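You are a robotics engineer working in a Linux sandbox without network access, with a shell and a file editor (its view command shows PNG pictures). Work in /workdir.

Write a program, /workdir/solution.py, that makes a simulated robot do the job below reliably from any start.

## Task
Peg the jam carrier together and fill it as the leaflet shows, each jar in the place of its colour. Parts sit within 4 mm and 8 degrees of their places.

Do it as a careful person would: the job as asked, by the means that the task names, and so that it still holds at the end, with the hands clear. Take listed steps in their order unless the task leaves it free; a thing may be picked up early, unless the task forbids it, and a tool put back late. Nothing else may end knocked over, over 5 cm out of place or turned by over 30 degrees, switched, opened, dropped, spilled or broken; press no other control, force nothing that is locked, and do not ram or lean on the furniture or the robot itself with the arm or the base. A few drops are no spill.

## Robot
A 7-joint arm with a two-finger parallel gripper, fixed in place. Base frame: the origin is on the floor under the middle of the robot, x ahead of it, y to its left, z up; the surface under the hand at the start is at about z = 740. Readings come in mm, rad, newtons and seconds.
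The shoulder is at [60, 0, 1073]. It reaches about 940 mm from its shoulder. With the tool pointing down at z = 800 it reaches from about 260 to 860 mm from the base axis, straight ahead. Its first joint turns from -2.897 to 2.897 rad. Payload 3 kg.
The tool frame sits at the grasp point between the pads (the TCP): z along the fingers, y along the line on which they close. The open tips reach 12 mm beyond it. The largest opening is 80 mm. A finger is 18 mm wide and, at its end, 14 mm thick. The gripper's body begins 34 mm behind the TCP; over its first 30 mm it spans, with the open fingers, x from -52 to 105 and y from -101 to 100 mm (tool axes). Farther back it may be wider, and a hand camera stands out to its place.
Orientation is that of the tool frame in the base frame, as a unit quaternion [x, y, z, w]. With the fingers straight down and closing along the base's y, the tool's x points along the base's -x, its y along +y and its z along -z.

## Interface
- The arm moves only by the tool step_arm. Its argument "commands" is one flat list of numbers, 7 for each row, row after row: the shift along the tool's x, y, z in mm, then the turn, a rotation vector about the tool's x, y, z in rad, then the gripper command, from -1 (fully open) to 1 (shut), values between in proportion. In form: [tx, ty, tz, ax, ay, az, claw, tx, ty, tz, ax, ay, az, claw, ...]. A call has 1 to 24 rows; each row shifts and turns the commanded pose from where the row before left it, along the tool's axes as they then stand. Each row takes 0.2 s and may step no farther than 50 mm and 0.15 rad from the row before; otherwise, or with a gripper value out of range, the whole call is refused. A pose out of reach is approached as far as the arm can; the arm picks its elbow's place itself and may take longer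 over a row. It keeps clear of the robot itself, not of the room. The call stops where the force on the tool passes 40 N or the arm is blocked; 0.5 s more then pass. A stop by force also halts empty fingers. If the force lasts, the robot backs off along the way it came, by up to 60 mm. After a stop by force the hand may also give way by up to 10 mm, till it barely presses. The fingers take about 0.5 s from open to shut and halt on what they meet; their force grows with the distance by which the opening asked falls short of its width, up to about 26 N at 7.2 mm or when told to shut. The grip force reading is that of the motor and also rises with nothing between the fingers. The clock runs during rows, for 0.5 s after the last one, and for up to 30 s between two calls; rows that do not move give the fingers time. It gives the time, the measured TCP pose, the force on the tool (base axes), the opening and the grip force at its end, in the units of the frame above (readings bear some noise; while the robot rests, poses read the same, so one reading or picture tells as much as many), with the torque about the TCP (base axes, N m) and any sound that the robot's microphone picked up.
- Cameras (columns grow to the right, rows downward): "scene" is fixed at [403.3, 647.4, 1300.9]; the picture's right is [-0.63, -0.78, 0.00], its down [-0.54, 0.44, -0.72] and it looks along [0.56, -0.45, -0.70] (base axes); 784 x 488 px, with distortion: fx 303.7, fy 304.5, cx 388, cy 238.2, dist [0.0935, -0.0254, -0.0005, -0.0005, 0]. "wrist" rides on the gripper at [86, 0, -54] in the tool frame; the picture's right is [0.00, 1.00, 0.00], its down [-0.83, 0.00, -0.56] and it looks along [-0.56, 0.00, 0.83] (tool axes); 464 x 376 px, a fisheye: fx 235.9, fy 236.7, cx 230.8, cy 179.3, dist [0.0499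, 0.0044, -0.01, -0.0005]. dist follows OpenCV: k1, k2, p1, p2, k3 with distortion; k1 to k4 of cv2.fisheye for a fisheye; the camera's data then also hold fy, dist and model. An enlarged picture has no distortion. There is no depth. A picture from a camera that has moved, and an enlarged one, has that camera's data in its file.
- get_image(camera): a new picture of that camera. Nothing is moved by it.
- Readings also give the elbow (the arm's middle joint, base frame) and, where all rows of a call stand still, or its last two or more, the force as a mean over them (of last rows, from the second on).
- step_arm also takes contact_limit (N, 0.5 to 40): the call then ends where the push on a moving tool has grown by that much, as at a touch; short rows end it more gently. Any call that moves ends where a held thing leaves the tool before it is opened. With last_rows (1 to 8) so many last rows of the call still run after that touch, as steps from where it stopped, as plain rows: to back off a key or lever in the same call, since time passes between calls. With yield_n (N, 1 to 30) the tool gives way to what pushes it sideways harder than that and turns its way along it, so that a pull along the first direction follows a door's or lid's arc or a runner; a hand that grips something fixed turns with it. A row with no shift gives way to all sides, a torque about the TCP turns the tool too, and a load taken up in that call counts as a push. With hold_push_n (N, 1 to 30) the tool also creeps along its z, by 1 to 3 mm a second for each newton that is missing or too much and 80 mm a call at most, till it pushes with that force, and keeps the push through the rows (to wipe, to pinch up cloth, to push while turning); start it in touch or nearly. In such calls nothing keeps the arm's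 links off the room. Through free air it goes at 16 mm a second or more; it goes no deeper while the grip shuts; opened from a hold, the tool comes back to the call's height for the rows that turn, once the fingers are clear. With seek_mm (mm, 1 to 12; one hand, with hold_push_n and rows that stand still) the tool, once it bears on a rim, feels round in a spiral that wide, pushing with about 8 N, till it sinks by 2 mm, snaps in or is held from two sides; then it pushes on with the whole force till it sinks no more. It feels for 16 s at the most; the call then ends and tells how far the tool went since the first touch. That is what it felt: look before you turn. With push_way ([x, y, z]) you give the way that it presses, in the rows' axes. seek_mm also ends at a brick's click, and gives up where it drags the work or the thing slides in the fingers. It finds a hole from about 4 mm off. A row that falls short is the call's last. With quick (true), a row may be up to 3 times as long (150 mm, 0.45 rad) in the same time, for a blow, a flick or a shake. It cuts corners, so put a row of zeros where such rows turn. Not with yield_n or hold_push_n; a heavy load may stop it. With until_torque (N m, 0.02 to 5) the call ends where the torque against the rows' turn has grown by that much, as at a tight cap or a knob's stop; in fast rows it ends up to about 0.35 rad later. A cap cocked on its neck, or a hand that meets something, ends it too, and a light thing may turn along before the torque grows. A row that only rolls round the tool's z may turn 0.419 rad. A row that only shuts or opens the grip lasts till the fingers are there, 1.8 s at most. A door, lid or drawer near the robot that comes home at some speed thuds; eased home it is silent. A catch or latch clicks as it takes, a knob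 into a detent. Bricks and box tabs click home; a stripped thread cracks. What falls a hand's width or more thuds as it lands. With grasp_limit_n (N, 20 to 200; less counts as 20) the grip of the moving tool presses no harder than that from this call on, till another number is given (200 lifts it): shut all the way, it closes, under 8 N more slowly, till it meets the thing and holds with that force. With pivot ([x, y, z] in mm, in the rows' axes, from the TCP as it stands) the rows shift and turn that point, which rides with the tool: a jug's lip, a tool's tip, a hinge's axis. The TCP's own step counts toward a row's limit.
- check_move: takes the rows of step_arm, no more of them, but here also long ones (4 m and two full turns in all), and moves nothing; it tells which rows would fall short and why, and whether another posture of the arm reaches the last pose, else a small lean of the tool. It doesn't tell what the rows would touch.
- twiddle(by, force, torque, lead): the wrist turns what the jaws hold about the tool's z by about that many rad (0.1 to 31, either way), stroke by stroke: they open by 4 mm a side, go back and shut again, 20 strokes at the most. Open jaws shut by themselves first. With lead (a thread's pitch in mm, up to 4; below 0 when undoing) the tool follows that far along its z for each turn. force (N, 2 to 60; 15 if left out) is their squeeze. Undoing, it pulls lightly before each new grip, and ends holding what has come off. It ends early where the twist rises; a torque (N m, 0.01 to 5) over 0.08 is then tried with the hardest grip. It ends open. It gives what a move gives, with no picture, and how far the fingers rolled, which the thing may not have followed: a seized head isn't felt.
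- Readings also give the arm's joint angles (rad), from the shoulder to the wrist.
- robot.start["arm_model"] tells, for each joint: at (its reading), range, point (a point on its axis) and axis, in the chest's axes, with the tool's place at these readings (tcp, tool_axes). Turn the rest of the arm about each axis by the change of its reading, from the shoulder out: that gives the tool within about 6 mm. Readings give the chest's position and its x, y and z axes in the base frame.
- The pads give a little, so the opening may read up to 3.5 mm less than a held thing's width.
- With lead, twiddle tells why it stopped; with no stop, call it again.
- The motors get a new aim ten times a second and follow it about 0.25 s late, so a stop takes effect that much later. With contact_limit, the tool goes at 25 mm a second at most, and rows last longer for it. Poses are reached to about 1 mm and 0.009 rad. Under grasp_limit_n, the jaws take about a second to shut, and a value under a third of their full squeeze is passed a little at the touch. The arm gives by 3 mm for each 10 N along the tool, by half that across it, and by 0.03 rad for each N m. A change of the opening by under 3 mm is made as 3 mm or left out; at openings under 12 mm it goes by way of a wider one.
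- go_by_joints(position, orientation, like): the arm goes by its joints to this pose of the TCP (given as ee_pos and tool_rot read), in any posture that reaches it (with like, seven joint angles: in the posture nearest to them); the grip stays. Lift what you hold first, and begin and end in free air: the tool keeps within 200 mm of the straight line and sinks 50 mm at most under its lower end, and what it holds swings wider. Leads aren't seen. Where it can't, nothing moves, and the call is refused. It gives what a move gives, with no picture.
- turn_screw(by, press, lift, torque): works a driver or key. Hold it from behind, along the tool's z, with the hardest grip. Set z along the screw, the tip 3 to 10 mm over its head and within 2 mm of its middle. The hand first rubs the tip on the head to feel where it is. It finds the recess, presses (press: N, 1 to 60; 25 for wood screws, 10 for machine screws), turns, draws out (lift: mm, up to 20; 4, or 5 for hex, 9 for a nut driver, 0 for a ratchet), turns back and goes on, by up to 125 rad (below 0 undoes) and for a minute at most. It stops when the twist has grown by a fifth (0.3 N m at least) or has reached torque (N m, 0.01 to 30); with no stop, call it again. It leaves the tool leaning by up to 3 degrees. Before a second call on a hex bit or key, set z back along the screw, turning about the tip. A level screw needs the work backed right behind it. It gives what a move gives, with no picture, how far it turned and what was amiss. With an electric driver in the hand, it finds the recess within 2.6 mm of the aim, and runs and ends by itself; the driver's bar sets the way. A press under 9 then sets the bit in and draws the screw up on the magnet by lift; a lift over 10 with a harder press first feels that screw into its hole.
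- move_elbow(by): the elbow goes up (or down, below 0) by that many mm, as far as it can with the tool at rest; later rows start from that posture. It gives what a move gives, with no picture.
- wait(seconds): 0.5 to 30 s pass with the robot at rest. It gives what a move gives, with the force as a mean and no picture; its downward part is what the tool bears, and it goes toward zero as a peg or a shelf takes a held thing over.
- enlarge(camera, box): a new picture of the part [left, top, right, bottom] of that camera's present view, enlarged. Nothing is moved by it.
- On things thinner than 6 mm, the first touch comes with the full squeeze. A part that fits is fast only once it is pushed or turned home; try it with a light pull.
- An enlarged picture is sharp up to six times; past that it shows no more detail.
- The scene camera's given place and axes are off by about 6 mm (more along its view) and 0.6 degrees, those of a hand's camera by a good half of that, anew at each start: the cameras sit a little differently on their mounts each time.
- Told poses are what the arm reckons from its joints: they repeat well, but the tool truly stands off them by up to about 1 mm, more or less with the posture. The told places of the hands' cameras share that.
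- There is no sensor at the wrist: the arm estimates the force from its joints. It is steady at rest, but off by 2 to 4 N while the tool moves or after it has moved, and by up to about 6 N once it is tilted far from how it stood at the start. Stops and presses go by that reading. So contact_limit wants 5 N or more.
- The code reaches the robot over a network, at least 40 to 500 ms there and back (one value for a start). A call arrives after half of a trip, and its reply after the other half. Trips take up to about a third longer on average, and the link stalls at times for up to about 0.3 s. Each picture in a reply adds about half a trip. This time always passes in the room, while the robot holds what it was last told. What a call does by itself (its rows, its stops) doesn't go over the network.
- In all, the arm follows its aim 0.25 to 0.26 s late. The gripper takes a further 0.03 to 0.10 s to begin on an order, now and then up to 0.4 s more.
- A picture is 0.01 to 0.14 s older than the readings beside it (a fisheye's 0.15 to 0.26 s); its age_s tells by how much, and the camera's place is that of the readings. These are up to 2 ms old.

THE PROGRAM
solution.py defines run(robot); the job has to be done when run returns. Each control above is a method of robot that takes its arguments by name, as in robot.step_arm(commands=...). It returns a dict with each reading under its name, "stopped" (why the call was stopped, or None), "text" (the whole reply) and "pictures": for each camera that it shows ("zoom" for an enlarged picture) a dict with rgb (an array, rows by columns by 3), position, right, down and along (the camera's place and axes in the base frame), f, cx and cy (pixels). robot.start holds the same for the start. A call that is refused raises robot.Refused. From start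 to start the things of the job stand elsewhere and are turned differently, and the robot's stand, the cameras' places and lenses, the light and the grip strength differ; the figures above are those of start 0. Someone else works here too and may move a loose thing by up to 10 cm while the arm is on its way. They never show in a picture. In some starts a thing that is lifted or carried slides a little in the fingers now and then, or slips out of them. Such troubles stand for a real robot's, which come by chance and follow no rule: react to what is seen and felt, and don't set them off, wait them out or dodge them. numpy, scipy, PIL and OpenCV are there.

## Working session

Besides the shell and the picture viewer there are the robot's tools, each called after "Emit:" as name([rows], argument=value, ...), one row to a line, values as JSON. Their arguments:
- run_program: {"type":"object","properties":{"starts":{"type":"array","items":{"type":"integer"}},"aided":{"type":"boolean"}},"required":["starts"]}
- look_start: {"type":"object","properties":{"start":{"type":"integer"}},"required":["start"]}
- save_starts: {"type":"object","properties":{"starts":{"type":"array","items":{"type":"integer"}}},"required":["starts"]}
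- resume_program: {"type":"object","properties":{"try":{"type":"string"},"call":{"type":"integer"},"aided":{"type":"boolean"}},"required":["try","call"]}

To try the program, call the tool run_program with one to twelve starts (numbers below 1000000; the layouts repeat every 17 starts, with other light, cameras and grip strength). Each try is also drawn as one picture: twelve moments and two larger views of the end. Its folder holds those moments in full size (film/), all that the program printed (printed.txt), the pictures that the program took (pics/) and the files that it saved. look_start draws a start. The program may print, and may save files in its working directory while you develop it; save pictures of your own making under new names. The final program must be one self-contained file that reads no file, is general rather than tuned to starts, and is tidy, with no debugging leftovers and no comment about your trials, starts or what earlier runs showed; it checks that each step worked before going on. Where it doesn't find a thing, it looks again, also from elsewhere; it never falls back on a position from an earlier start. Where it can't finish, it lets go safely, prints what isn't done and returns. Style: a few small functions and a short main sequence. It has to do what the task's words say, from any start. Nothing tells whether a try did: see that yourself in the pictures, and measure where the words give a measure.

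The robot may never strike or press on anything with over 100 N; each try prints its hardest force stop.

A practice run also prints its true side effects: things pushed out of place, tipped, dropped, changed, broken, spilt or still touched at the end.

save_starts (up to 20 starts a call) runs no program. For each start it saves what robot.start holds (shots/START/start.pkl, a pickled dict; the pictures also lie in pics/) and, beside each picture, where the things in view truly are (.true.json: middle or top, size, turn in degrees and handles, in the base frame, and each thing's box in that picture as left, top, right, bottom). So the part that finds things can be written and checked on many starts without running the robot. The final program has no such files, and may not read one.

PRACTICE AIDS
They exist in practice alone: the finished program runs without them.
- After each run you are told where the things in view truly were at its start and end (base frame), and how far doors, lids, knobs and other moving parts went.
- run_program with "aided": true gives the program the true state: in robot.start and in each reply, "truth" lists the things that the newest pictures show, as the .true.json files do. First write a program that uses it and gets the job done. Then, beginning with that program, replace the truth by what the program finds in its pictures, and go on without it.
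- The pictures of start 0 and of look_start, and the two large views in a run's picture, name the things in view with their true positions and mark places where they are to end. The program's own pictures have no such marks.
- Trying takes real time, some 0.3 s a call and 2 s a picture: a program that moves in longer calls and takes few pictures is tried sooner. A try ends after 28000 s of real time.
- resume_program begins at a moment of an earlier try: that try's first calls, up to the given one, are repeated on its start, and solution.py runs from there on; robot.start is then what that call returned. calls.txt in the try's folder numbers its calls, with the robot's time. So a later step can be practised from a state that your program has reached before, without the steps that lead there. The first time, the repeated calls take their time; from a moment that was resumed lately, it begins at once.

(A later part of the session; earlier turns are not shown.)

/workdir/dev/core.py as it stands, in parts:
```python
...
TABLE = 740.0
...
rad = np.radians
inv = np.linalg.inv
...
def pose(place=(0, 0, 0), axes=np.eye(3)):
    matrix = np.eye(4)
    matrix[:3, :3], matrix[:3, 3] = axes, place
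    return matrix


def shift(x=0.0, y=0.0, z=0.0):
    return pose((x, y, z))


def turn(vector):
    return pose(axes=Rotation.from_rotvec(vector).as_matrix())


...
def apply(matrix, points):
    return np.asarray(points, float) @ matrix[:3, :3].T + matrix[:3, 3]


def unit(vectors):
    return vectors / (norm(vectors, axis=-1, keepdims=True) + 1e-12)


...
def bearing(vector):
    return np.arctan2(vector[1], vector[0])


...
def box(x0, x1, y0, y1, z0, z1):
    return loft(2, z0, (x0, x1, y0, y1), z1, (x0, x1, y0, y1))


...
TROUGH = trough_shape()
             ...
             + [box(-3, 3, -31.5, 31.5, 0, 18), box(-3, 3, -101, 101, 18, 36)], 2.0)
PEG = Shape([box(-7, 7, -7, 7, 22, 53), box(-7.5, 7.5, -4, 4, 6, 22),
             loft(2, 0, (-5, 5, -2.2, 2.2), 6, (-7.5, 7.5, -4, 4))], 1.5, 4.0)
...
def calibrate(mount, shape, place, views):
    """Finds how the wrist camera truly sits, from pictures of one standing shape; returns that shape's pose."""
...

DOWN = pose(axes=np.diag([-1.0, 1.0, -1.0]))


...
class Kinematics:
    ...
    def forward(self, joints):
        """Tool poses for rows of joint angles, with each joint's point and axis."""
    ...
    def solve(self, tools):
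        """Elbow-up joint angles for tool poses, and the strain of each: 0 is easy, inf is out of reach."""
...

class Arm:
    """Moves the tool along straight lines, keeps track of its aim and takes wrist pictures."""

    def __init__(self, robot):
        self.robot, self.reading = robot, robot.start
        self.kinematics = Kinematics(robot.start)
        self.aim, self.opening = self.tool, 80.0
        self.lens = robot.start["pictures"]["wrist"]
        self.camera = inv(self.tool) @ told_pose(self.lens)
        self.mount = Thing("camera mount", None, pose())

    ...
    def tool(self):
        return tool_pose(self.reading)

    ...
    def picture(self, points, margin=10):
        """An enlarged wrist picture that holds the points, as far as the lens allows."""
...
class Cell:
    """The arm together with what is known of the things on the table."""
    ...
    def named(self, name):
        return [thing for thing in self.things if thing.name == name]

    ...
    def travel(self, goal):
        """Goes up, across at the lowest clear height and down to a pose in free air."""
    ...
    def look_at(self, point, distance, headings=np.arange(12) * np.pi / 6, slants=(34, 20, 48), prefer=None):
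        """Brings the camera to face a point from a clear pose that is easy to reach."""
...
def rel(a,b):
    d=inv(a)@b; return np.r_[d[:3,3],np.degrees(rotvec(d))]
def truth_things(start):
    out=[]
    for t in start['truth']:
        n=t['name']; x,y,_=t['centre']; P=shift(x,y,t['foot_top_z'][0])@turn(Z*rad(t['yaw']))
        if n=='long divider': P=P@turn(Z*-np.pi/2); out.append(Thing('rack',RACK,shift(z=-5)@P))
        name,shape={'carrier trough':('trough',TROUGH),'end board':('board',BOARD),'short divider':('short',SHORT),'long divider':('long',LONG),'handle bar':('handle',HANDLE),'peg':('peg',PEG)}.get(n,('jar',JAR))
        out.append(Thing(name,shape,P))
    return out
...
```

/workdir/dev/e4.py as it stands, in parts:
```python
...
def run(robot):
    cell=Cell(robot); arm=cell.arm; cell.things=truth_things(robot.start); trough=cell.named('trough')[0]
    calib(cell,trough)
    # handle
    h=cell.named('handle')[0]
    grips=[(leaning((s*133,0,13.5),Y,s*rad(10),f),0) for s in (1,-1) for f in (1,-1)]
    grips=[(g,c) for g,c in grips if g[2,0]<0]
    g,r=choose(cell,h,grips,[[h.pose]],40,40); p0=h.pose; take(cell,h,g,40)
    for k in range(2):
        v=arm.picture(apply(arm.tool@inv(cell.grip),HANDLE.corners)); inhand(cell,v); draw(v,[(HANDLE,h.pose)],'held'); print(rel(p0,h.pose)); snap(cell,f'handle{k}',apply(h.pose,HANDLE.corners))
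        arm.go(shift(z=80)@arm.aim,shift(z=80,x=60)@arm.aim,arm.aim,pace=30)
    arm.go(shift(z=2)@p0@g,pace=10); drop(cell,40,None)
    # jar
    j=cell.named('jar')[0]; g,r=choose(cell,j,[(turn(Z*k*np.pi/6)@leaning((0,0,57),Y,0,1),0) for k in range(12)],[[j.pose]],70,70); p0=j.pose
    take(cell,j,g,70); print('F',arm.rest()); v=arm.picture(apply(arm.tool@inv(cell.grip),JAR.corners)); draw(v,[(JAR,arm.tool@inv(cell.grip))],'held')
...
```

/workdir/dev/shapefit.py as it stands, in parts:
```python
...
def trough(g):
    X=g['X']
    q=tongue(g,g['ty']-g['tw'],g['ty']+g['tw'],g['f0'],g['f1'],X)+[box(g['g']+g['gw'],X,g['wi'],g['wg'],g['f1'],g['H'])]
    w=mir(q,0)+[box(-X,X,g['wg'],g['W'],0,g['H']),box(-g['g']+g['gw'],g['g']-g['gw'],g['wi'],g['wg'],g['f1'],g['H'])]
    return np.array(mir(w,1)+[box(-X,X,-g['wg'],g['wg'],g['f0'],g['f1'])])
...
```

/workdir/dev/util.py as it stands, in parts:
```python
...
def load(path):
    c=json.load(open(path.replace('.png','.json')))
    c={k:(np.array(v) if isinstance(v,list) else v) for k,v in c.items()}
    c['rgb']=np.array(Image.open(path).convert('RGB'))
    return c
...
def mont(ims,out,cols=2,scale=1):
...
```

```bash
cd /workdir/dev; sed -i 's/    grips=\[(g,c) for g,c in grips if g\[2,0\]<0\]/    grips=[(leaning((s*133,0,13.5),Y,s*rad(d),f),0) for s in (1,-1) for f in (1,-1) for d in (0,10,15)]; grips=[(g,g[2,0]*3) for g,c in grips]/' e4.py; cat p1_geom.py p2_view.py p3_arm.py p4_cell.py dbg.py e1.py e4.py > ../solution.py
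```

```text
(no output)
```

Emit:
run_program(starts=[2], aided=true)

```text
start 2: the program crashed; ended at 169 s after 112 calls; force stops 0; side effects: none; picture: runs/014_start2/film.png
truly, at the start (base frame, mm): carrier trough middle [521.0, 442.0, 770.0], turned -143.0 degrees; end board middle [172.0, 635.0, 826.0], turned -43.0 degrees; short divider middle [234.0, 576.0, 763.0], turned -43.0 degrees; end board middle [202.0, 606.0, 826.0], turned -43.0 degrees; short divider middle [264.0, 549.0, 763.0], turned -43.0 degrees; long divider middle [293.0, 521.0, 763.0], turned 47.0 degrees; handle bar middle [440.0, 235.0, 746.0], turned -44.0 degrees; peg middle [527.0, 644.0, 766.0], turned 153.0 degrees; peg middle [329.0, 736.0, 747.0], turned -79.0 degrees; peg middle [283.0, 735.0, 766.0], turned 46.0 degrees; peg middle [94.0, 653.0, 766.0], turned -39.0 degrees; peg middle [233.0, 389.0, 766.0], turned -29.0 degrees; peg middle [367.0, 803.0, 766.0], turned -146.0 degrees; strawberry jam jar middle [833.0, 169.0, 773.0], turned 28.0 degrees; strawberry jam jar middle [619.0, 109.0, 773.0], turned 171.0 degrees; peach jam jar middle [839.0, 13.0, 773.0], turned 60.0 degrees
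truly, at the end (base frame, mm): carrier trough middle [521.0, 442.0, 770.0], turned -143.0 degrees; end board middle [171.0, 635.0, 826.0], turned -43.0 degrees; short divider middle [234.0, 576.0, 763.0], turned -43.0 degrees; end board middle [202.0, 606.0, 826.0], turned -43.0 degrees; short divider middle [264.0, 549.0, 763.0], turned -43.0 degrees; long divider middle [293.0, 521.0, 763.0], turned 47.0 degrees; handle bar middle [439.0, 235.0, 746.0], turned -44.0 degrees; peg middle [527.0, 644.0, 766.0], turned 153.0 degrees; peg middle [329.0, 736.0, 747.0], turned -79.0 degrees; peg middle [283.0, 735.0, 766.0], turned 46.0 degrees; peg middle [233.0, 388.0, 767.0], turned -30.0 degrees; peg middle [367.0, 803.0, 766.0], turned -146.0 degrees; strawberry jam jar middle [833.0, 168.0, 773.0], turned 27.0 degrees; strawberry jam jar middle [619.0, 109.0, 773.0], turned 171.0 degrees; peach jam jar middle [839.0, 13.0, 773.0], turned 60.0 degrees; peach jam jar middle [835.0, 288.0, 773.0], turned 33.0 degrees
mount [ 1.99 -2.46  0.03 -0.2  -0.38  0.07] [-0.82 -1.44  0.   -0.    0.   -0.42]
choose handle 6 [np.float64(0.8000017283656382), np.float64(6.5), np.float64(6.5)]
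 hover [-0.24  2.17  0.    0.   -0.   -0.11] 0.91
 width 21.6 28.9 [ 0.  -2.1  0.6]
 lifted [ 0.1 -1.9 -0.5] 21.6
 inhand [-1.08  0.78 -0.28 -0.16  0.11  0.04] 0.77[ 0.88  2.41 50.42  0.05  0.06 -0.14]
 inhand [ 0.02  0.16  0.33  0.02  0.04 -0.05] 0.79[ 1.14  3.02 50.49  0.03  0.1  -0.1 ]
choose jar 11 [np.float64(0.3615089082562606), 30.0, 30.0]
 hover [0.62 1.39 0.   0.   0.   0.02] 0.74
 width 53.8 29.5 [-0.1 -1.3  1.6]
 lifted [ 0.  -0.9 -2.8] 53.8
F [ 0.  -0.9 -2.9]
choose peg 8 [np.float64(0.5531596064291819), np.float64(20.18962502947428), np.float64(20.18962502947428)]
 hover [-0.56 -0.06  0.    0.    0.   -0.81] 0.87
 width 15.0 28.9 [ 1.4 -1.  -1.8]
 lifted [ 0.   0.  -1.1] 15.0
 inhand [-0.3   0.22  0.09 -0.05 -0.31  0.07] 0.89None
[ 0.3 -1.   0.8]
choose peg 1 [np.float64(1.7150419504325112), np.float64(18.90863020036147), np.float64(18.90863020036147)]
 hover [-0.49  0.54 -0.   -0.    0.    0.81] 0.82
 width 14.4 29.3 [-0.1 -1.4  0.9]
 lifted [-1.3 -2.   0. ] 14.4
 inhand [-0.27 -0.01  0.63 -0.03 -0.92  0.01] 0.93None
[-2.2 -1.4  2.3]
choose peg 1 [np.float64(1.8695256765226176), np.float64(3.5219660042650887), np.float64(3.5219660042650887)]
 hover [-0.19  0.82  0.    0.    0.    0.84] 0.86
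Traceback (most recent call last):
  File "solution.py", line 811, in run
    g,r=o; take(cell,peg,g,34); p0=peg.pose
           ~~~~^^^^^^^^^^^^^^^
  File "solution.py", line 685, in take
    arm.go(shift(z=20)@thing.pose@g); arm.go(thing.pose@g,pace=5,contact_limit=10)
                                      ~~~~~~^^^^^^^^^^^^^^^^^^^^^^^^^^^^^^^^^^^^^^
  File "solution.py", line 515, in go
    raise Trouble(f"the arm stopped: {stopped}")
<run_path>.Trouble: the arm stopped: stopped in row 3: the arm was blocked (forearm on something outside); the commanded pose is now the measured one
```

```bash
cd /workdir; ls runs/014_start2; python -c "
import sys; sys.path.insert(0,'dev')
from util import *
f=sorted(glob.glob('runs/014_start2/dbg*.jpg'))
mont(f[:1]+f[1:3]+['runs/014_start2/snap_handle1.jpg']+f[3:],'/tmp/a.png',4,.6)
"
```

```text
calls.txt
dbg_000.jpg
dbg_001.jpg
dbg_002.jpg
dbg_003.jpg
dbg_004.jpg
dbg_005.jpg
dbg_006.jpg
dbg_007.jpg
dbg_008.jpg
dbg_009.jpg
dbg_010.jpg
dbg_011.jpg
film
film.png
pics
printed.txt
snap_handle0.jpg
snap_handle1.jpg
solution.py
```

View /tmp/a.png

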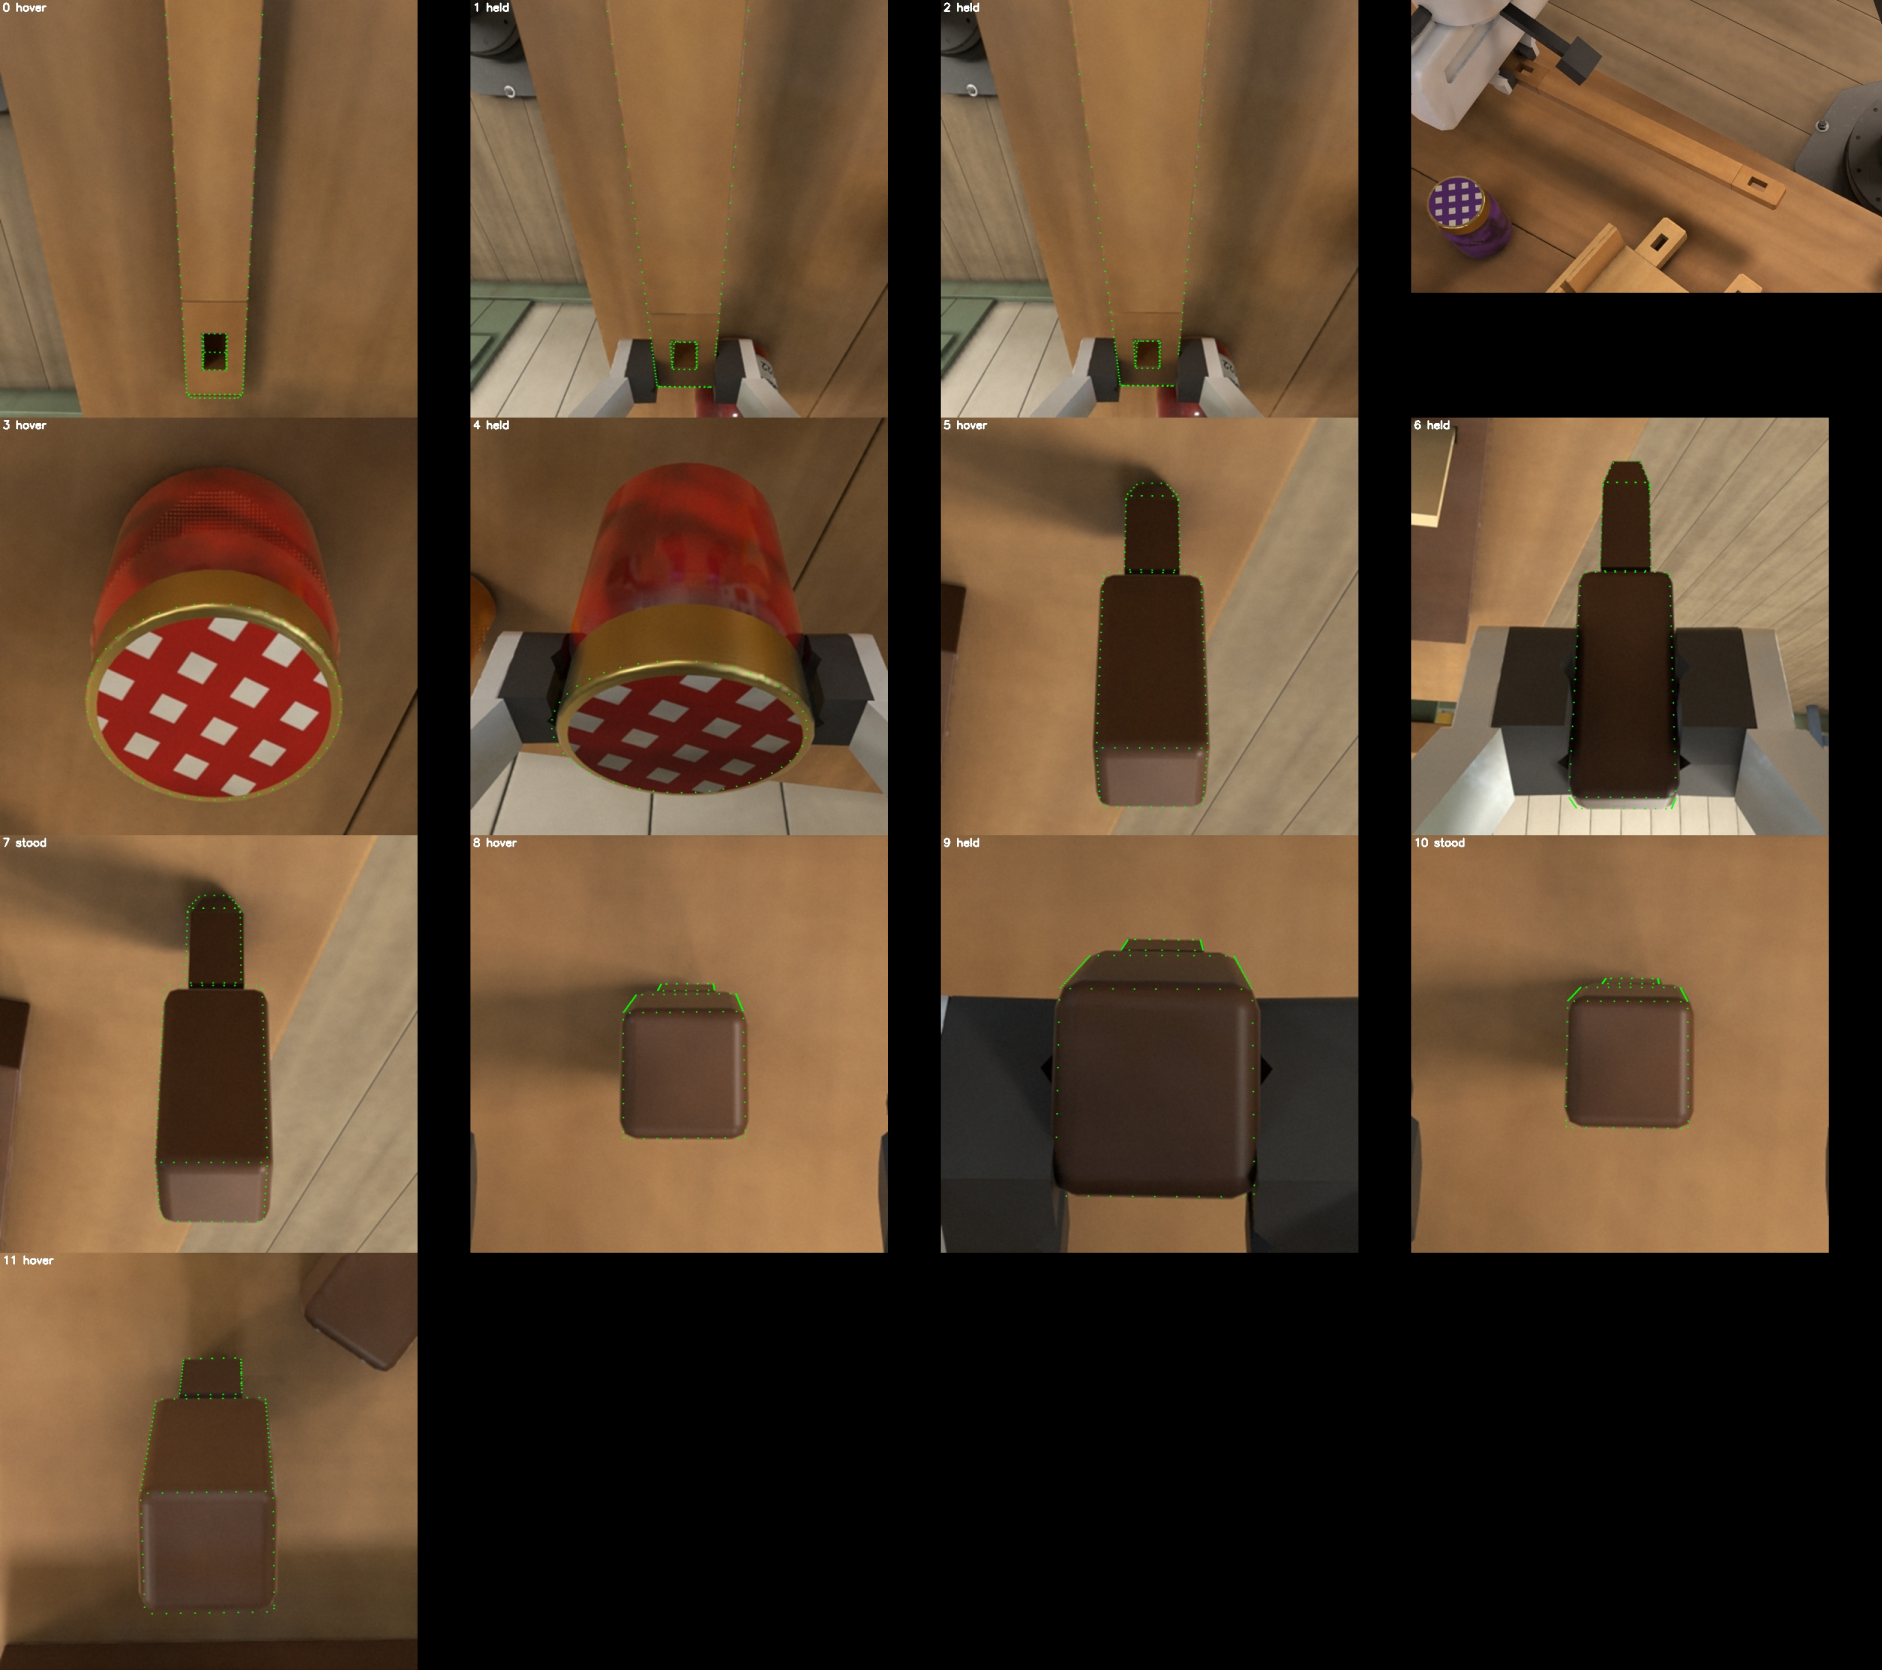

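View /workdir/runs/014_start2/film.png

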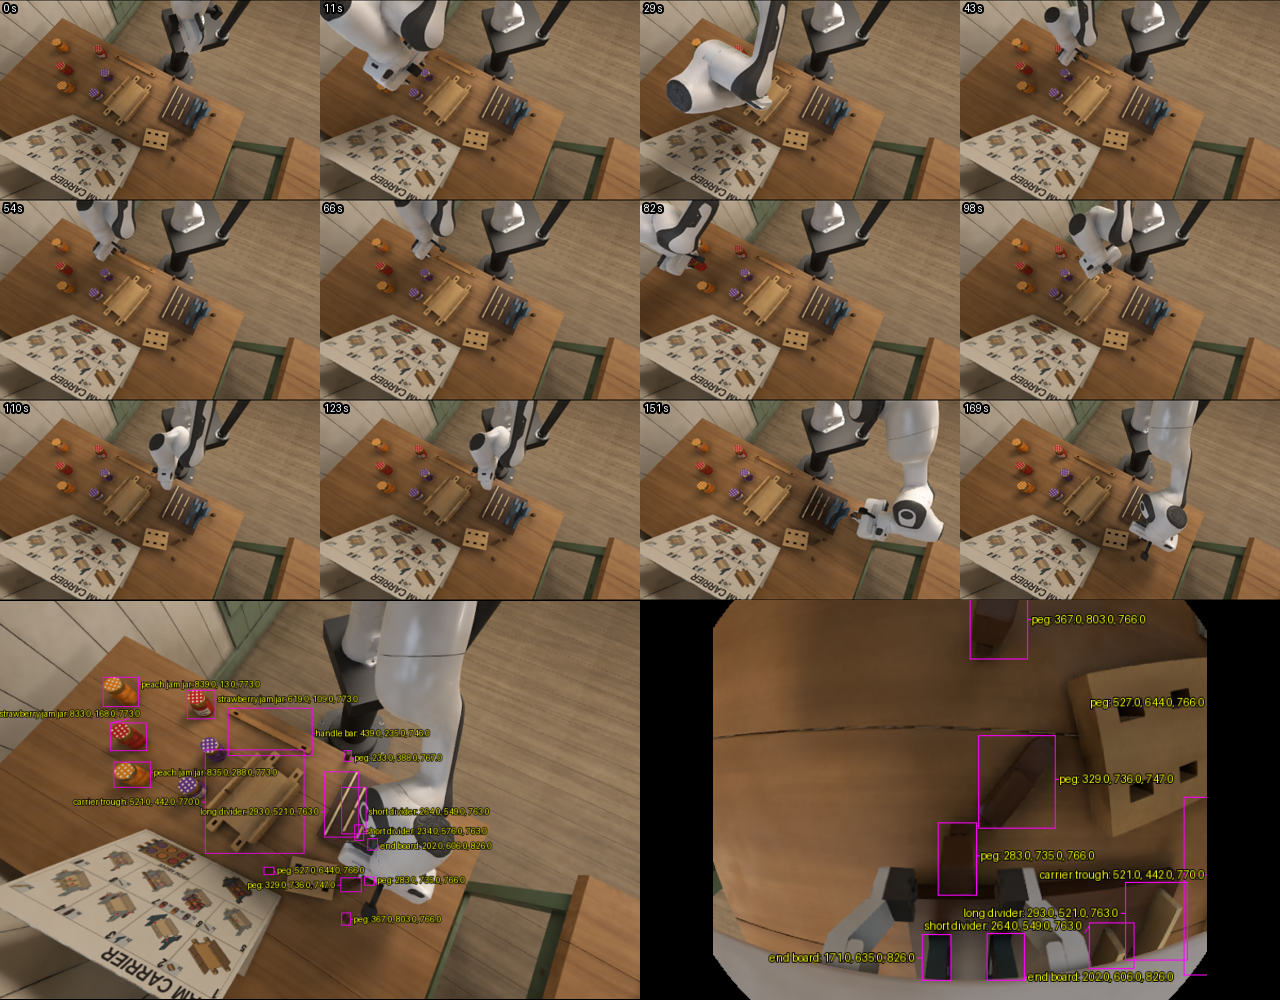

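```bash
cd /workdir/dev
python - <<'E'
import re
s=open('p1_geom.py').read()
s=s.replace("box(-7, 7, -7, 7, 22, 53)","box(-7.3, 7.3, -7.3, 7.3, 22, 52.8)")
open('p1_geom.py','w').write(s)
s=open('p3_arm.py').read()
s=s.replace('''

class Arm:''','''
    def forearm(self, joints):
        """Centres of balls, FOREARM in radius, that hold the wrist and the forearm."""
        _, points, axes = self.forward(joints)
        wrist, across, back = points[:, 5], axes[:, 5], unit(points[:, 3] - points[:, 5])
        return np.stack([wrist + side * across + along * back
                         for side, along in product((-60, 0, 60), (0, 80, 170, 260))], 1)


class Arm:''')
s=s.replace("DOWN = pose(axes=np.diag([-1.0, 1.0, -1.0]))","DOWN = pose(axes=np.diag([-1.0, 1.0, -1.0]))\nFOREARM = 64.0")
open('p3_arm.py','w').write(s)
E
cat > e5.py <<'E'
def keep(v): return dict(rgb=v.rgb,f=v.f,cx=v.centre[0],cy=v.centre[1],position=v.told[:3,3],right=v.told[:3,0],down=v.told[:3,1],along=v.told[:3,2],tool=v.tool)
def wide(arm):
    cam=arm.tool@arm.camera
    return arm.picture(apply(cam,[(-300,-300,100),(300,300,100)]))
def run(robot):
    cell=Cell(robot); arm=cell.arm; cell.things=truth_things(robot.start); trough=cell.named('trough')[0]
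    cell.things=[t for t in cell.things if t.name!='peg' or t.pose[2,3]<741]
    out=dict(survey=[],cal=[],pegs=[],extra=[]); sh=arm.kinematics.shoulder*[1,1,0]
    b0=bearing(arm.tool[:3,3]-sh)
    try:
        for d in (40,15,-10,-35,-60,-85):
            b=b0+rad(d)
            cam=shift(*sh)@turn(Z*b)@shift(385,0,TABLE+420)@turn(Y*-rad(28))@DOWN@turn(Z*np.pi/2)
            cell.travel(cam@inv(arm.camera)); out['survey'].append(keep(wide(arm)))
        views=[]; b=bearing(trough.pose[:3,3]-sh)
        for h,d,sl in ((0,380,20),(1.6,330,34),(-1.6,330,34),(0,260,10)):
            cell.look_at(trough.middle,d,[b+h,b+h*.7],[sl,sl-10,sl+10]); views.append(arm.picture(apply(trough.pose,TROUGH.corners))); out['cal'].append(keep(views[-1]))
        old=trough.pose; trough.pose=calibrate(arm.mount,TROUGH,trough.pose,views); print('mount',rel(pose(),arm.mount.pose),rel(old,trough.pose)); out['mount']=arm.mount.pose
        for peg in sorted(cell.named('peg'),key=lambda p:bearing(p.middle)):
            b=bearing(peg.middle-sh)
            try: cell.look_at(peg.middle,330,b+rad([0,30,-30,60,-60]),(45,35),prefer=peg)
            except Trouble as t: print(t); continue
            out['pegs'].append(keep(arm.picture(peg.middle+box(-45,45,-45,45,-27,30))))
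    except Trouble as t: print(t)
    pickle.dump(out,open('data.pkl','wb'))
E
python - <<'E'
from core import *
import json
st=pickle.load(open('../shots/2/start.pkl','rb'))
class R: pass
r=R(); r.start=st; a=Arm(r); print(a.camera)
cam=shift(60,0,0)@shift(385,0,TABLE+420)@turn(Y*-rad(28))@DOWN@turn(Z*np.pi/2); print(cam@inv(a.camera), a.kinematics.solve([cam@inv(a.camera)]))
E
cat p1_geom.py p2_view.py p3_arm.py p4_cell.py dbg.py e5.py > ../solution.py
```

```text
[[  0.    -0.83  -0.56  86.4 ]
 [  1.     0.     0.     0.67]
 [ -0.    -0.56   0.83 -54.4 ]
 [  0.     0.     0.     1.  ]]
[[  -0.99    0.     -0.11  525.02]
 [   0.      1.     -0.     -0.79]
 [   0.11   -0.     -0.99 1096.59]
 [   0.      0.      0.      1.  ]] (array([[-0.  , -0.2 , -0.  ,  2.21, -0.  ,  1.24,  0.  ]]), array([0.]))
```

Emit:
run_program(starts=[0,1,2,3,4,5,6,7,8], aided=true)

```text
start 0: the program ran to its end; ended at 84 s after 64 calls; force stops 0; side effects: none; picture: runs/015_start0/film.png
truly, at the start (base frame, mm): carrier trough middle [583.0, 99.0, 770.0], turned -91.0 degrees; end board middle [522.0, 511.0, 826.0], turned -93.0 degrees; short divider middle [517.0, 426.0, 763.0], turned -93.0 degrees; end board middle [519.0, 469.0, 826.0], turned -93.0 degrees; short divider middle [515.0, 386.0, 763.0], turned -93.0 degrees; long divider middle [512.0, 346.0, 763.0], turned -3.0 degrees; handle bar middle [468.0, -191.0, 746.0], turned -91.0 degrees; peg middle [455.0, 286.0, 766.0], turned 53.0 degrees; peg middle [568.0, 594.0, 766.0], turned 44.0 degrees; peg middle [516.0, 276.0, 766.0], turned -154.0 degrees; peg middle [814.0, 412.0, 766.0], turned 160.0 degrees; peg middle [673.0, 276.0, 766.0], turned 144.0 degrees; peg middle [707.0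, 306.0, 766.0], turned 98.0 degrees; strawberry jam jar middle [413.0, 83.0, 773.0], turned -170.0 degrees; strawberry jam jar middle [737.0, -209.0, 773.0], turned -100.0 degrees; peach jam jar middle [574.0, -199.0, 773.0], turned -63.0 degrees
truly, at the end (base frame, mm): carrier trough middle [583.0, 99.0, 770.0], turned -91.0 degrees; end board middle [522.0, 511.0, 826.0], turned -93.0 degrees; short divider middle [517.0, 426.0, 763.0], turned -93.0 degrees; end board middle [519.0, 469.0, 826.0], turned -93.0 degrees; short divider middle [515.0, 386.0, 763.0], turned -93.0 degrees; long divider middle [512.0, 346.0, 763.0], turned -3.0 degrees; peg middle [455.0, 286.0, 766.0], turned 53.0 degrees; peg middle [568.0, 594.0, 766.0], turned 44.0 degrees; peg middle [814.0, 412.0, 766.0], turned 160.0 degrees; peg middle [673.0, 276.0, 766.0], turned 144.0 degrees; peg middle [707.0, 306.0, 766.0], turned 98.0 degrees; strawberry jam jar middle [413.0, 83.0, 773.0], turned -170.0 degrees; board rack middle [517.0, 428.0, 748.0], turned -93.0 degrees; peg block middle [710.0, 400.0, 753.0], turned -90.0 degrees
mount [ 2.48  2.34  5.72 -0.45 -0.06 -0.08] [-0.24  0.08 -0.    0.    0.   -0.03]

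start 1: the program ran to its end; ended at 87 s after 64 calls; force stops 0; side effects: none; picture: runs/015_start1/film.png
truly, at the start (base frame, mm): carrier trough middle [699.0, 295.0, 770.0], turned -39.0 degrees; end board middle [268.0, 467.0, 826.0], turned -41.0 degrees; short divider middle [333.0, 411.0, 763.0], turned -41.0 degrees; end board middle [300.0, 440.0, 826.0], turned -41.0 degrees; short divider middle [363.0, 385.0, 763.0], turned -41.0 degrees; long divider middle [393.0, 358.0, 763.0], turned 49.0 degrees; handle bar middle [548.0, 91.0, 746.0], turned -49.0 degrees; peg middle [511.0, 629.0, 766.0], turned -112.0 degrees; peg middle [550.0, 594.0, 766.0], turned -52.0 degrees; peg middle [480.0, 366.0, 766.0], turned -172.0 degrees; peg middle [248.0, 545.0, 766.0], turned 138.0 degrees; peg middle [596.0, 491.0, 766.0], turned 111.0 degrees; peg middle [523.0, 461.0, 766.0], turned -115.0 degrees; strawberry jam jar middle [929.0, -156.0, 773.0], turned -34.0 degrees; strawberry jam jar middle [807.0, -119.0, 773.0], turned -96.0 degrees; peach jam jar middle [665.0, 85.0, 773.0], turned -66.0 degrees
truly, at the end (base frame, mm): carrier trough middle [699.0, 295.0, 770.0], turned -39.0 degrees; end board middle [268.0, 467.0, 826.0], turned -41.0 degrees; short divider middle [333.0, 411.0, 763.0], turned -41.0 degrees; end board middle [300.0, 440.0, 826.0], turned -41.0 degrees; short divider middle [363.0, 385.0, 763.0], turned -41.0 degrees; long divider middle [393.0, 358.0, 763.0], turned 49.0 degrees; peg middle [511.0, 629.0, 766.0], turned -112.0 degrees; peg middle [550.0, 594.0, 766.0], turned -52.0 degrees; peg middle [480.0, 366.0, 766.0], turned -172.0 degrees; peg middle [248.0, 545.0, 766.0], turned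 138.0 degrees; peg middle [596.0, 491.0, 766.0], turned 111.0 degrees; peg middle [523.0, 461.0, 766.0], turned -115.0 degrees; strawberry jam jar middle [929.0, -156.0, 773.0], turned -34.0 degrees; peach jam jar middle [665.0, 85.0, 773.0], turned -66.0 degrees; peach jam jar middle [757.0, 45.0, 773.0], turned 130.0 degrees; grape jam jar middle [908.0, 111.0, 773.0], turned -72.0 degrees
mount [-2.65  4.01  0.6  -0.03 -0.03 -0.13] [ 0.05  0.75 -0.    0.    0.   -0.61]

start 2: the program ran to its end; ended at 98 s after 64 calls; force stops 0; side effects: none; picture: runs/015_start2/film.png
truly, at the start (base frame, mm): carrier trough middle [521.0, 442.0, 770.0], turned -143.0 degrees; end board middle [172.0, 635.0, 826.0], turned -43.0 degrees; short divider middle [234.0, 576.0, 763.0], turned -43.0 degrees; end board middle [202.0, 606.0, 826.0], turned -43.0 degrees; short divider middle [264.0, 549.0, 763.0], turned -43.0 degrees; long divider middle [293.0, 521.0, 763.0], turned 47.0 degrees; handle bar middle [440.0, 235.0, 746.0], turned -44.0 degrees; peg middle [527.0, 644.0, 766.0], turned 153.0 degrees; peg middle [329.0, 736.0, 747.0], turned -79.0 degrees; peg middle [283.0, 735.0, 766.0], turned 46.0 degrees; peg middle [94.0, 653.0, 766.0], turned -39.0 degrees; peg middle [233.0, 389.0, 766.0], turned -29.0 degrees; peg middle [367.0, 803.0, 766.0], turned -146.0 degrees; strawberry jam jar middle [833.0, 169.0, 773.0], turned 28.0 degrees; strawberry jam jar middle [619.0, 109.0, 773.0], turned 171.0 degrees; peach jam jar middle [839.0, 13.0, 773.0], turned 60.0 degrees
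truly, at the end (base frame, mm): carrier trough middle [521.0, 442.0, 770.0], turned -143.0 degrees; end board middle [172.0, 635.0, 826.0], turned -43.0 degrees; short divider middle [234.0, 576.0, 763.0], turned -43.0 degrees; end board middle [202.0, 606.0, 826.0], turned -43.0 degrees; short divider middle [264.0, 549.0, 763.0], turned -43.0 degrees; long divider middle [293.0, 521.0, 763.0], turned 47.0 degrees; handle bar middle [440.0, 235.0, 746.0], turned -44.0 degrees; peg middle [527.0, 644.0, 766.0], turned 153.0 degrees; peg middle [329.0, 736.0, 747.0], turned -79.0 degrees; peg middle [283.0, 735.0, 766.0], turned 46.0 degrees; peg middle [94.0, 653.0, 766.0], turned -39.0 degrees; peg middle [233.0, 389.0, 766.0], turned -29.0 degrees; peg middle [367.0, 803.0, 766.0], turned -146.0 degrees; strawberry jam jar middle [833.0, 169.0, 773.0], turned 28.0 degrees; strawberry jam jar middle [619.0, 109.0, 773.0], turned 171.0 degrees; peach jam jar middle [839.0, 13.0, 773.0], turned 60.0 degrees
mount [ 2.41 -2.15 -0.   -0.13 -0.41 -0.05] [-0.73 -1.69  0.   -0.   -0.   -0.31]

start 3: the program ran to its end; ended at 87 s after 65 calls; force stops 0; side effects: none; picture: runs/015_start3/film.png
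truly, at the start (base frame, mm): carrier trough middle [306.0, 590.0, 770.0], turned -102.0 degrees; end board middle [-60.0, 482.0, 826.0], turned 1.0 degrees; short divider middle [26.0, 484.0, 763.0], turned 1.0 degrees; end board middle [-18.0, 483.0, 826.0], turned 1.0 degrees; short divider middle [66.0, 485.0, 763.0], turned 1.0 degrees; long divider middle [106.0, 485.0, 763.0], turned 91.0 degrees; handle bar middle [375.0, 382.0, 746.0], turned 172.0 degrees; peg middle [-38.0, 655.0, 766.0], turned 26.0 degrees; peg middle [25.0, 775.0, 766.0], turned -1.0 degrees; peg middle [163.0, 524.0, 766.0], turned 101.0 degrees; peg middle [-95.0, 672.0, 766.0], turned 22.0 degrees; peg middle [130.0, 749.0, 766.0], turned -152.0 degrees; peg middle [167.0, 615.0, 766.0], turned 43.0 degrees; strawberry jam jar middle [669.0, 608.0, 773.0], turned 52.0 degrees; strawberry jam jar middle [456.0, 481.0, 773.0], turned -178.0 degrees; peach jam jar middle [624.0, 515.0, 773.0], turned -77.0 degrees
truly, at the end (base frame, mm): carrier trough middle [306.0, 590.0, 770.0], turned -102.0 degrees; end board middle [-60.0, 482.0, 826.0], turned 1.0 degrees; short divider middle [26.0, 484.0, 763.0], turned 1.0 degrees; end board middle [-18.0, 483.0, 826.0], turned 1.0 degrees; short divider middle [66.0, 485.0, 763.0], turned 1.0 degrees; long divider middle [106.0, 485.0, 763.0], turned 91.0 degrees; handle bar middle [375.0, 382.0, 746.0], turned 172.0 degrees; peg middle [-38.0, 655.0, 766.0], turned 26.0 degrees; peg middle [25.0, 775.0, 766.0], turned -1.0 degrees; peg middle [163.0, 524.0, 766.0], turned 101.0 degrees; peg middle [-95.0, 672.0, 766.0], turned 22.0 degrees; peg middle [130.0, 749.0, 766.0], turned -152.0 degrees; peg middle [167.0, 615.0, 766.0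], turned 43.0 degrees; strawberry jam jar middle [669.0, 608.0, 773.0], turned 52.0 degrees; strawberry jam jar middle [456.0, 481.0, 773.0], turned -178.0 degrees; peach jam jar middle [624.0, 515.0, 773.0], turned -77.0 degrees
mount [-1.03 -1.23 -6.07  0.18  0.21  0.02] [ 0.78  1.21  0.   -0.   -0.   -0.01]

start 4: the program ran to its end; ended at 114 s after 65 calls; force stops 0; side effects: none; picture: runs/015_start4/film.png
truly, at the start (base frame, mm): carrier trough middle [535.0, 260.0, 770.0], turned -41.0 degrees; end board middle [200.0, 523.0, 826.0], turned -48.0 degrees; short divider middle [257.0, 459.0, 763.0], turned -48.0 degrees; end board middle [228.0, 492.0, 826.0], turned -48.0 degrees; short divider middle [284.0, 429.0, 763.0], turned -48.0 degrees; long divider middle [311.0, 400.0, 763.0], turned 42.0 degrees; handle bar middle [412.0, 204.0, 746.0], turned -44.0 degrees; peg middle [343.0, 346.0, 766.0], turned -80.0 degrees; peg middle [352.0, 631.0, 766.0], turned -138.0 degrees; peg middle [136.0, 560.0, 766.0], turned -44.0 degrees; peg middle [356.0, 724.0, 766.0], turned 125.0 degrees; peg middle [684.0, 293.0, 766.0], turned 7.0 degrees; peg middle [398.0, 374.0, 766.0], turned -12.0 degrees; strawberry jam jar middle [938.0, 115.0, 773.0], turned -51.0 degrees; strawberry jam jar middle [636.0, 54.0, 773.0], turned -43.0 degrees; peach jam jar middle [705.0, -104.0, 773.0], turned -129.0 degrees
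truly, at the end (base frame, mm): carrier trough middle [535.0, 260.0, 770.0], turned -41.0 degrees; end board middle [200.0, 523.0, 826.0], turned -48.0 degrees; short divider middle [257.0, 459.0, 763.0], turned -48.0 degrees; end board middle [228.0, 492.0, 826.0], turned -48.0 degrees; short divider middle [284.0, 429.0, 763.0], turned -48.0 degrees; long divider middle [311.0, 400.0, 763.0], turned 42.0 degrees; handle bar middle [412.0, 204.0, 746.0], turned -44.0 degrees; peg middle [343.0, 346.0, 766.0], turned -80.0 degrees; peg middle [352.0, 631.0, 766.0], turned -138.0 degrees; peg middle [136.0, 560.0, 766.0], turned -44.0 degrees; peg middle [356.0, 724.0, 766.0], turned 125.0 degrees; peg middle [684.0, 293.0, 766.0], turned 7.0 degrees; peg middle [398.0, 374.0, 766.0], turned -12.0 degrees; strawberry jam jar middle [938.0, 115.0, 773.0], turned -51.0 degrees; strawberry jam jar middle [636.0, 54.0, 773.0], turned -43.0 degrees; peach jam jar middle [705.0, -104.0, 773.0], turned -129.0 degrees
mount [ 0.01  0.08  2.84  0.19  0.45 -0.04] [-0.95 -0.82  0.   -0.    0.   -0.24]

start 5: the program ran to its end; ended at 90 s after 64 calls; force stops 0; side effects: none; picture: runs/015_start5/film.png
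truly, at the start (base frame, mm): carrier trough middle [527.0, 265.0, 770.0], turned -49.0 degrees; end board middle [238.0, 496.0, 826.0], turned -50.0 degrees; short divider middle [293.0, 430.0, 763.0], turned -50.0 degrees; end board middle [265.0, 463.0, 826.0], turned -50.0 degrees; short divider middle [319.0, 399.0, 763.0], turned -50.0 degrees; long divider middle [344.0, 368.0, 763.0], turned 40.0 degrees; handle bar middle [438.0, 179.0, 746.0], turned -48.0 degrees; peg middle [543.0, 415.0, 766.0], turned -24.0 degrees; peg middle [580.0, 481.0, 766.0], turned -78.0 degrees; peg middle [608.0, 457.0, 766.0], turned 34.0 degrees; peg middle [421.0, 691.0, 766.0], turned 40.0 degrees; peg middle [269.0, 627.0, 766.0], turned -161.0 degrees; peg middle [644.0, 319.0, 766.0], turned 127.0 degrees; strawberry jam jar middle [600.0, 33.0, 773.0], turned 77.0 degrees; strawberry jam jar middle [838.0, 129.0, 773.0], turned -88.0 degrees; peach jam jar middle [822.0, -7.0, 773.0], turned -53.0 degrees
truly, at the end (base frame, mm): carrier trough middle [527.0, 265.0, 770.0], turned -49.0 degrees; end board middle [238.0, 496.0, 826.0], turned -50.0 degrees; short divider middle [293.0, 430.0, 763.0], turned -50.0 degrees; end board middle [265.0, 463.0, 826.0], turned -50.0 degrees; short divider middle [319.0, 399.0, 763.0], turned -50.0 degrees; long divider middle [344.0, 368.0, 763.0], turned 40.0 degrees; handle bar middle [438.0, 179.0, 746.0], turned -48.0 degrees; peg middle [543.0, 415.0, 766.0], turned -24.0 degrees; peg middle [580.0, 481.0, 766.0], turned -78.0 degrees; peg middle [608.0, 457.0, 766.0], turned 34.0 degrees; peg middle [421.0, 691.0, 766.0], turned 40.0 degrees; peg middle [269.0, 627.0, 766.0], turned -161.0 degrees; peg middle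 [644.0, 319.0, 766.0], turned 127.0 degrees; strawberry jam jar middle [600.0, 33.0, 773.0], turned 77.0 degrees; strawberry jam jar middle [838.0, 129.0, 773.0], turned -88.0 degrees; peach jam jar middle [822.0, -7.0, 773.0], turned -53.0 degrees
mount [ 3.07  0.39 -2.74  0.2   0.26  0.03] [ 0.62 -0.56  0.   -0.   -0.    0.08]

start 6: the program ran to its end; ended at 86 s after 64 calls; force stops 0; side effects: none; picture: runs/015_start6/film.png
truly, at the start (base frame, mm): carrier trough middle [541.0, 354.0, 770.0], turned -43.0 degrees; end board middle [165.0, 613.0, 826.0], turned -44.0 degrees; short divider middle [226.0, 553.0, 763.0], turned -44.0 degrees; end board middle [195.0, 584.0, 826.0], turned -44.0 degrees; short divider middle [255.0, 525.0, 763.0], turned -44.0 degrees; long divider middle [283.0, 497.0, 763.0], turned 46.0 degrees; handle bar middle [465.0, 242.0, 746.0], turned -47.0 degrees; peg middle [398.0, 494.0, 766.0], turned 118.0 degrees; peg middle [288.0, 721.0, 766.0], turned 146.0 degrees; peg middle [405.0, 536.0, 766.0], turned -117.0 degrees; peg middle [142.0, 724.0, 766.0], turned 158.0 degrees; peg middle [480.0, 585.0, 766.0], turned 176.0 degrees; peg middle [464.0, 750.0, 766.0], turned -152.0 degrees; strawberry jam jar middle [691.0, 135.0, 773.0], turned -158.0 degrees; strawberry jam jar middle [857.0, 265.0, 773.0], turned -43.0 degrees; peach jam jar middle [601.0, 70.0, 773.0], turned -49.0 degrees
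truly, at the end (base frame, mm): carrier trough middle [541.0, 354.0, 770.0], turned -43.0 degrees; end board middle [165.0, 613.0, 826.0], turned -44.0 degrees; short divider middle [226.0, 553.0, 763.0], turned -44.0 degrees; end board middle [195.0, 584.0, 826.0], turned -44.0 degrees; short divider middle [255.0, 525.0, 763.0], turned -44.0 degrees; long divider middle [283.0, 497.0, 763.0], turned 46.0 degrees; handle bar middle [465.0, 242.0, 746.0], turned -47.0 degrees; peg middle [398.0, 494.0, 766.0], turned 118.0 degrees; peg middle [288.0, 721.0, 766.0], turned 146.0 degrees; peg middle [405.0, 536.0, 766.0], turned -117.0 degrees; peg middle [142.0, 724.0, 766.0], turned 158.0 degrees; peg middle [480.0, 585.0, 766.0], turned 176.0 degrees; peg middle [464.0, 750.0, 766.0], turned -152.0 degrees; strawberry jam jar middle [691.0, 135.0, 773.0], turned -158.0 degrees; strawberry jam jar middle [857.0, 265.0, 773.0], turned -43.0 degrees; peach jam jar middle [601.0, 70.0, 773.0], turned -49.0 degrees
mount [-1.11  2.24  2.16  0.12 -0.22 -0.06] [ 0.81 -1.09  0.    0.   -0.    0.58]

start 7: the program ran to its end; ended at 5 s after 1 calls; force stops 0; side effects: none; picture: runs/015_start7/film.png
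truly, at the start (base frame, mm): carrier trough middle [443.0, 377.0, 770.0], turned -44.0 degrees; end board middle [130.0, 624.0, 826.0], turned -47.0 degrees; short divider middle [189.0, 561.0, 763.0], turned -47.0 degrees; end board middle [159.0, 593.0, 826.0], turned -47.0 degrees; short divider middle [217.0, 532.0, 763.0], turned -47.0 degrees; long divider middle [244.0, 503.0, 763.0], turned 43.0 degrees; handle bar middle [536.0, 449.0, 746.0], turned -45.0 degrees; peg middle [245.0, 751.0, 766.0], turned 25.0 degrees; peg middle [100.0, 681.0, 766.0], turned -112.0 degrees; peg middle [442.0, 607.0, 766.0], turned -65.0 degrees; peg middle [534.0, 573.0, 766.0], turned -88.0 degrees; peg middle [550.0, 499.0, 766.0], turned -148.0 degrees; peg middle [383.0, 830.0, 766.0], turned -145.0 degrees; strawberry jam jar middle [766.0, 326.0, 773.0], turned 169.0 degrees; strawberry jam jar middle [674.0, -44.0, 773.0], turned -119.0 degrees; peach jam jar middle [724.0, 101.0, 773.0], turned 56.0 degrees
truly, at the end (base frame, mm): carrier trough middle [443.0, 377.0, 770.0], turned -44.0 degrees; end board middle [130.0, 624.0, 826.0], turned -47.0 degrees; short divider middle [189.0, 561.0, 763.0], turned -47.0 degrees; end board middle [159.0, 593.0, 826.0], turned -47.0 degrees; short divider middle [217.0, 532.0, 763.0], turned -47.0 degrees; long divider middle [244.0, 503.0, 763.0], turned 43.0 degrees; handle bar middle [536.0, 449.0, 746.0], turned -45.0 degrees; peg middle [245.0, 751.0, 766.0], turned 25.0 degrees; peg middle [100.0, 681.0, 766.0], turned -112.0 degrees; peg middle [442.0, 607.0, 766.0], turned -65.0 degrees; peg middle [534.0, 573.0, 766.0], turned -88.0 degrees; peg middle [550.0, 499.0, 766.0], turned -148.0 degrees; peg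 middle [383.0, 830.0, 766.0], turned -145.0 degrees; strawberry jam jar middle [766.0, 326.0, 773.0], turned 169.0 degrees; strawberry jam jar middle [674.0, -44.0, 773.0], turned -119.0 degrees; peach jam jar middle [724.0, 101.0, 773.0], turned 56.0 degrees
the arm stopped: it fell short

start 8: the program ran to its end; ended at 84 s after 64 calls; force stops 0; side effects: none; picture: runs/015_start8/film.png
truly, at the start (base frame, mm): carrier trough middle [574.0, 272.0, 770.0], turned -142.0 degrees; end board middle [170.0, 534.0, 826.0], turned -43.0 degrees; short divider middle [233.0, 475.0, 763.0], turned -43.0 degrees; end board middle [201.0, 505.0, 826.0], turned -43.0 degrees; short divider middle [262.0, 448.0, 763.0], turned -43.0 degrees; long divider middle [291.0, 421.0, 763.0], turned 47.0 degrees; handle bar middle [397.0, 167.0, 746.0], turned 128.0 degrees; peg middle [594.0, 469.0, 766.0], turned 133.0 degrees; peg middle [425.0, 361.0, 766.0], turned -117.0 degrees; peg middle [499.0, 471.0, 766.0], turned -6.0 degrees; peg middle [131.0, 678.0, 766.0], turned 83.0 degrees; peg middle [465.0, 505.0, 766.0], turned -133.0 degrees; peg middle [421.0, 462.0, 766.0], turned 92.0 degrees; strawberry jam jar middle [596.0, 73.0, 773.0], turned -50.0 degrees; strawberry jam jar middle [739.0, -84.0, 773.0], turned -7.0 degrees; peach jam jar middle [708.0, 23.0, 773.0], turned -116.0 degrees
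truly, at the end (base frame, mm): carrier trough middle [574.0, 272.0, 770.0], turned -142.0 degrees; end board middle [170.0, 534.0, 826.0], turned -43.0 degrees; short divider middle [233.0, 475.0, 763.0], turned -43.0 degrees; end board middle [201.0, 505.0, 826.0], turned -43.0 degrees; short divider middle [262.0, 448.0, 763.0], turned -43.0 degrees; long divider middle [291.0, 421.0, 763.0], turned 47.0 degrees; handle bar middle [397.0, 167.0, 746.0], turned 128.0 degrees; peg middle [594.0, 469.0, 766.0], turned 133.0 degrees; peg middle [425.0, 361.0, 766.0], turned -117.0 degrees; peg middle [499.0, 471.0, 766.0], turned -6.0 degrees; peg middle [131.0, 678.0, 766.0], turned 83.0 degrees; peg middle [465.0, 505.0, 766.0], turned -133.0 degrees; peg middle [421.0, 462.0, 766.0], turned 92.0 degrees; strawberry jam jar middle [596.0, 73.0, 773.0], turned -50.0 degrees; strawberry jam jar middle [739.0, -84.0, 773.0], turned -7.0 degrees; peach jam jar middle [708.0, 23.0, 773.0], turned -116.0 degrees
mount [ 0.64  4.99 -1.45 -0.09 -0.12 -0.13] [-1.    0.2   0.    0.    0.    0.27]
```

```bash
ls -la --time-style=full-iso /workdir/runs/*/data.pkl
```

```text
-rw-r--r-- 1 agent agent 10342520 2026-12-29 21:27:37.933463362 +0000 /workdir/runs/015_start0/data.pkl
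-rw-r--r-- 1 agent agent 10342520 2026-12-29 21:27:20.873462642 +0000 /workdir/runs/015_start1/data.pkl
-rw-r--r-- 1 agent agent 10342520 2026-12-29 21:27:46.533463725 +0000 /workdir/runs/015_start2/data.pkl
-rw-r--r-- 1 agent agent 10342520 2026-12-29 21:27:23.337462746 +0000 /workdir/runs/015_start3/data.pkl
-rw-r--r-- 1 agent agent 10342520 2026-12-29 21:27:58.937464248 +0000 /workdir/runs/015_start4/data.pkl
-rw-r--r-- 1 agent agent 10342520 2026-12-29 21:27:26.593462884 +0000 /workdir/runs/015_start5/data.pkl
-rw-r--r-- 1 agent agent 10342520 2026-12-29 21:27:58.793950235 +0000 /workdir/runs/015_start6/data.pkl
-rw-r--r-- 1 agent agent       54 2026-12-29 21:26:29.445934908 +0000 /workdir/runs/015_start7/data.pkl
-rw-r--r-- 1 agent agent 10342520 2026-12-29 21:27:21.249462658 +0000 /workdir/runs/015_start8/data.pkl
```

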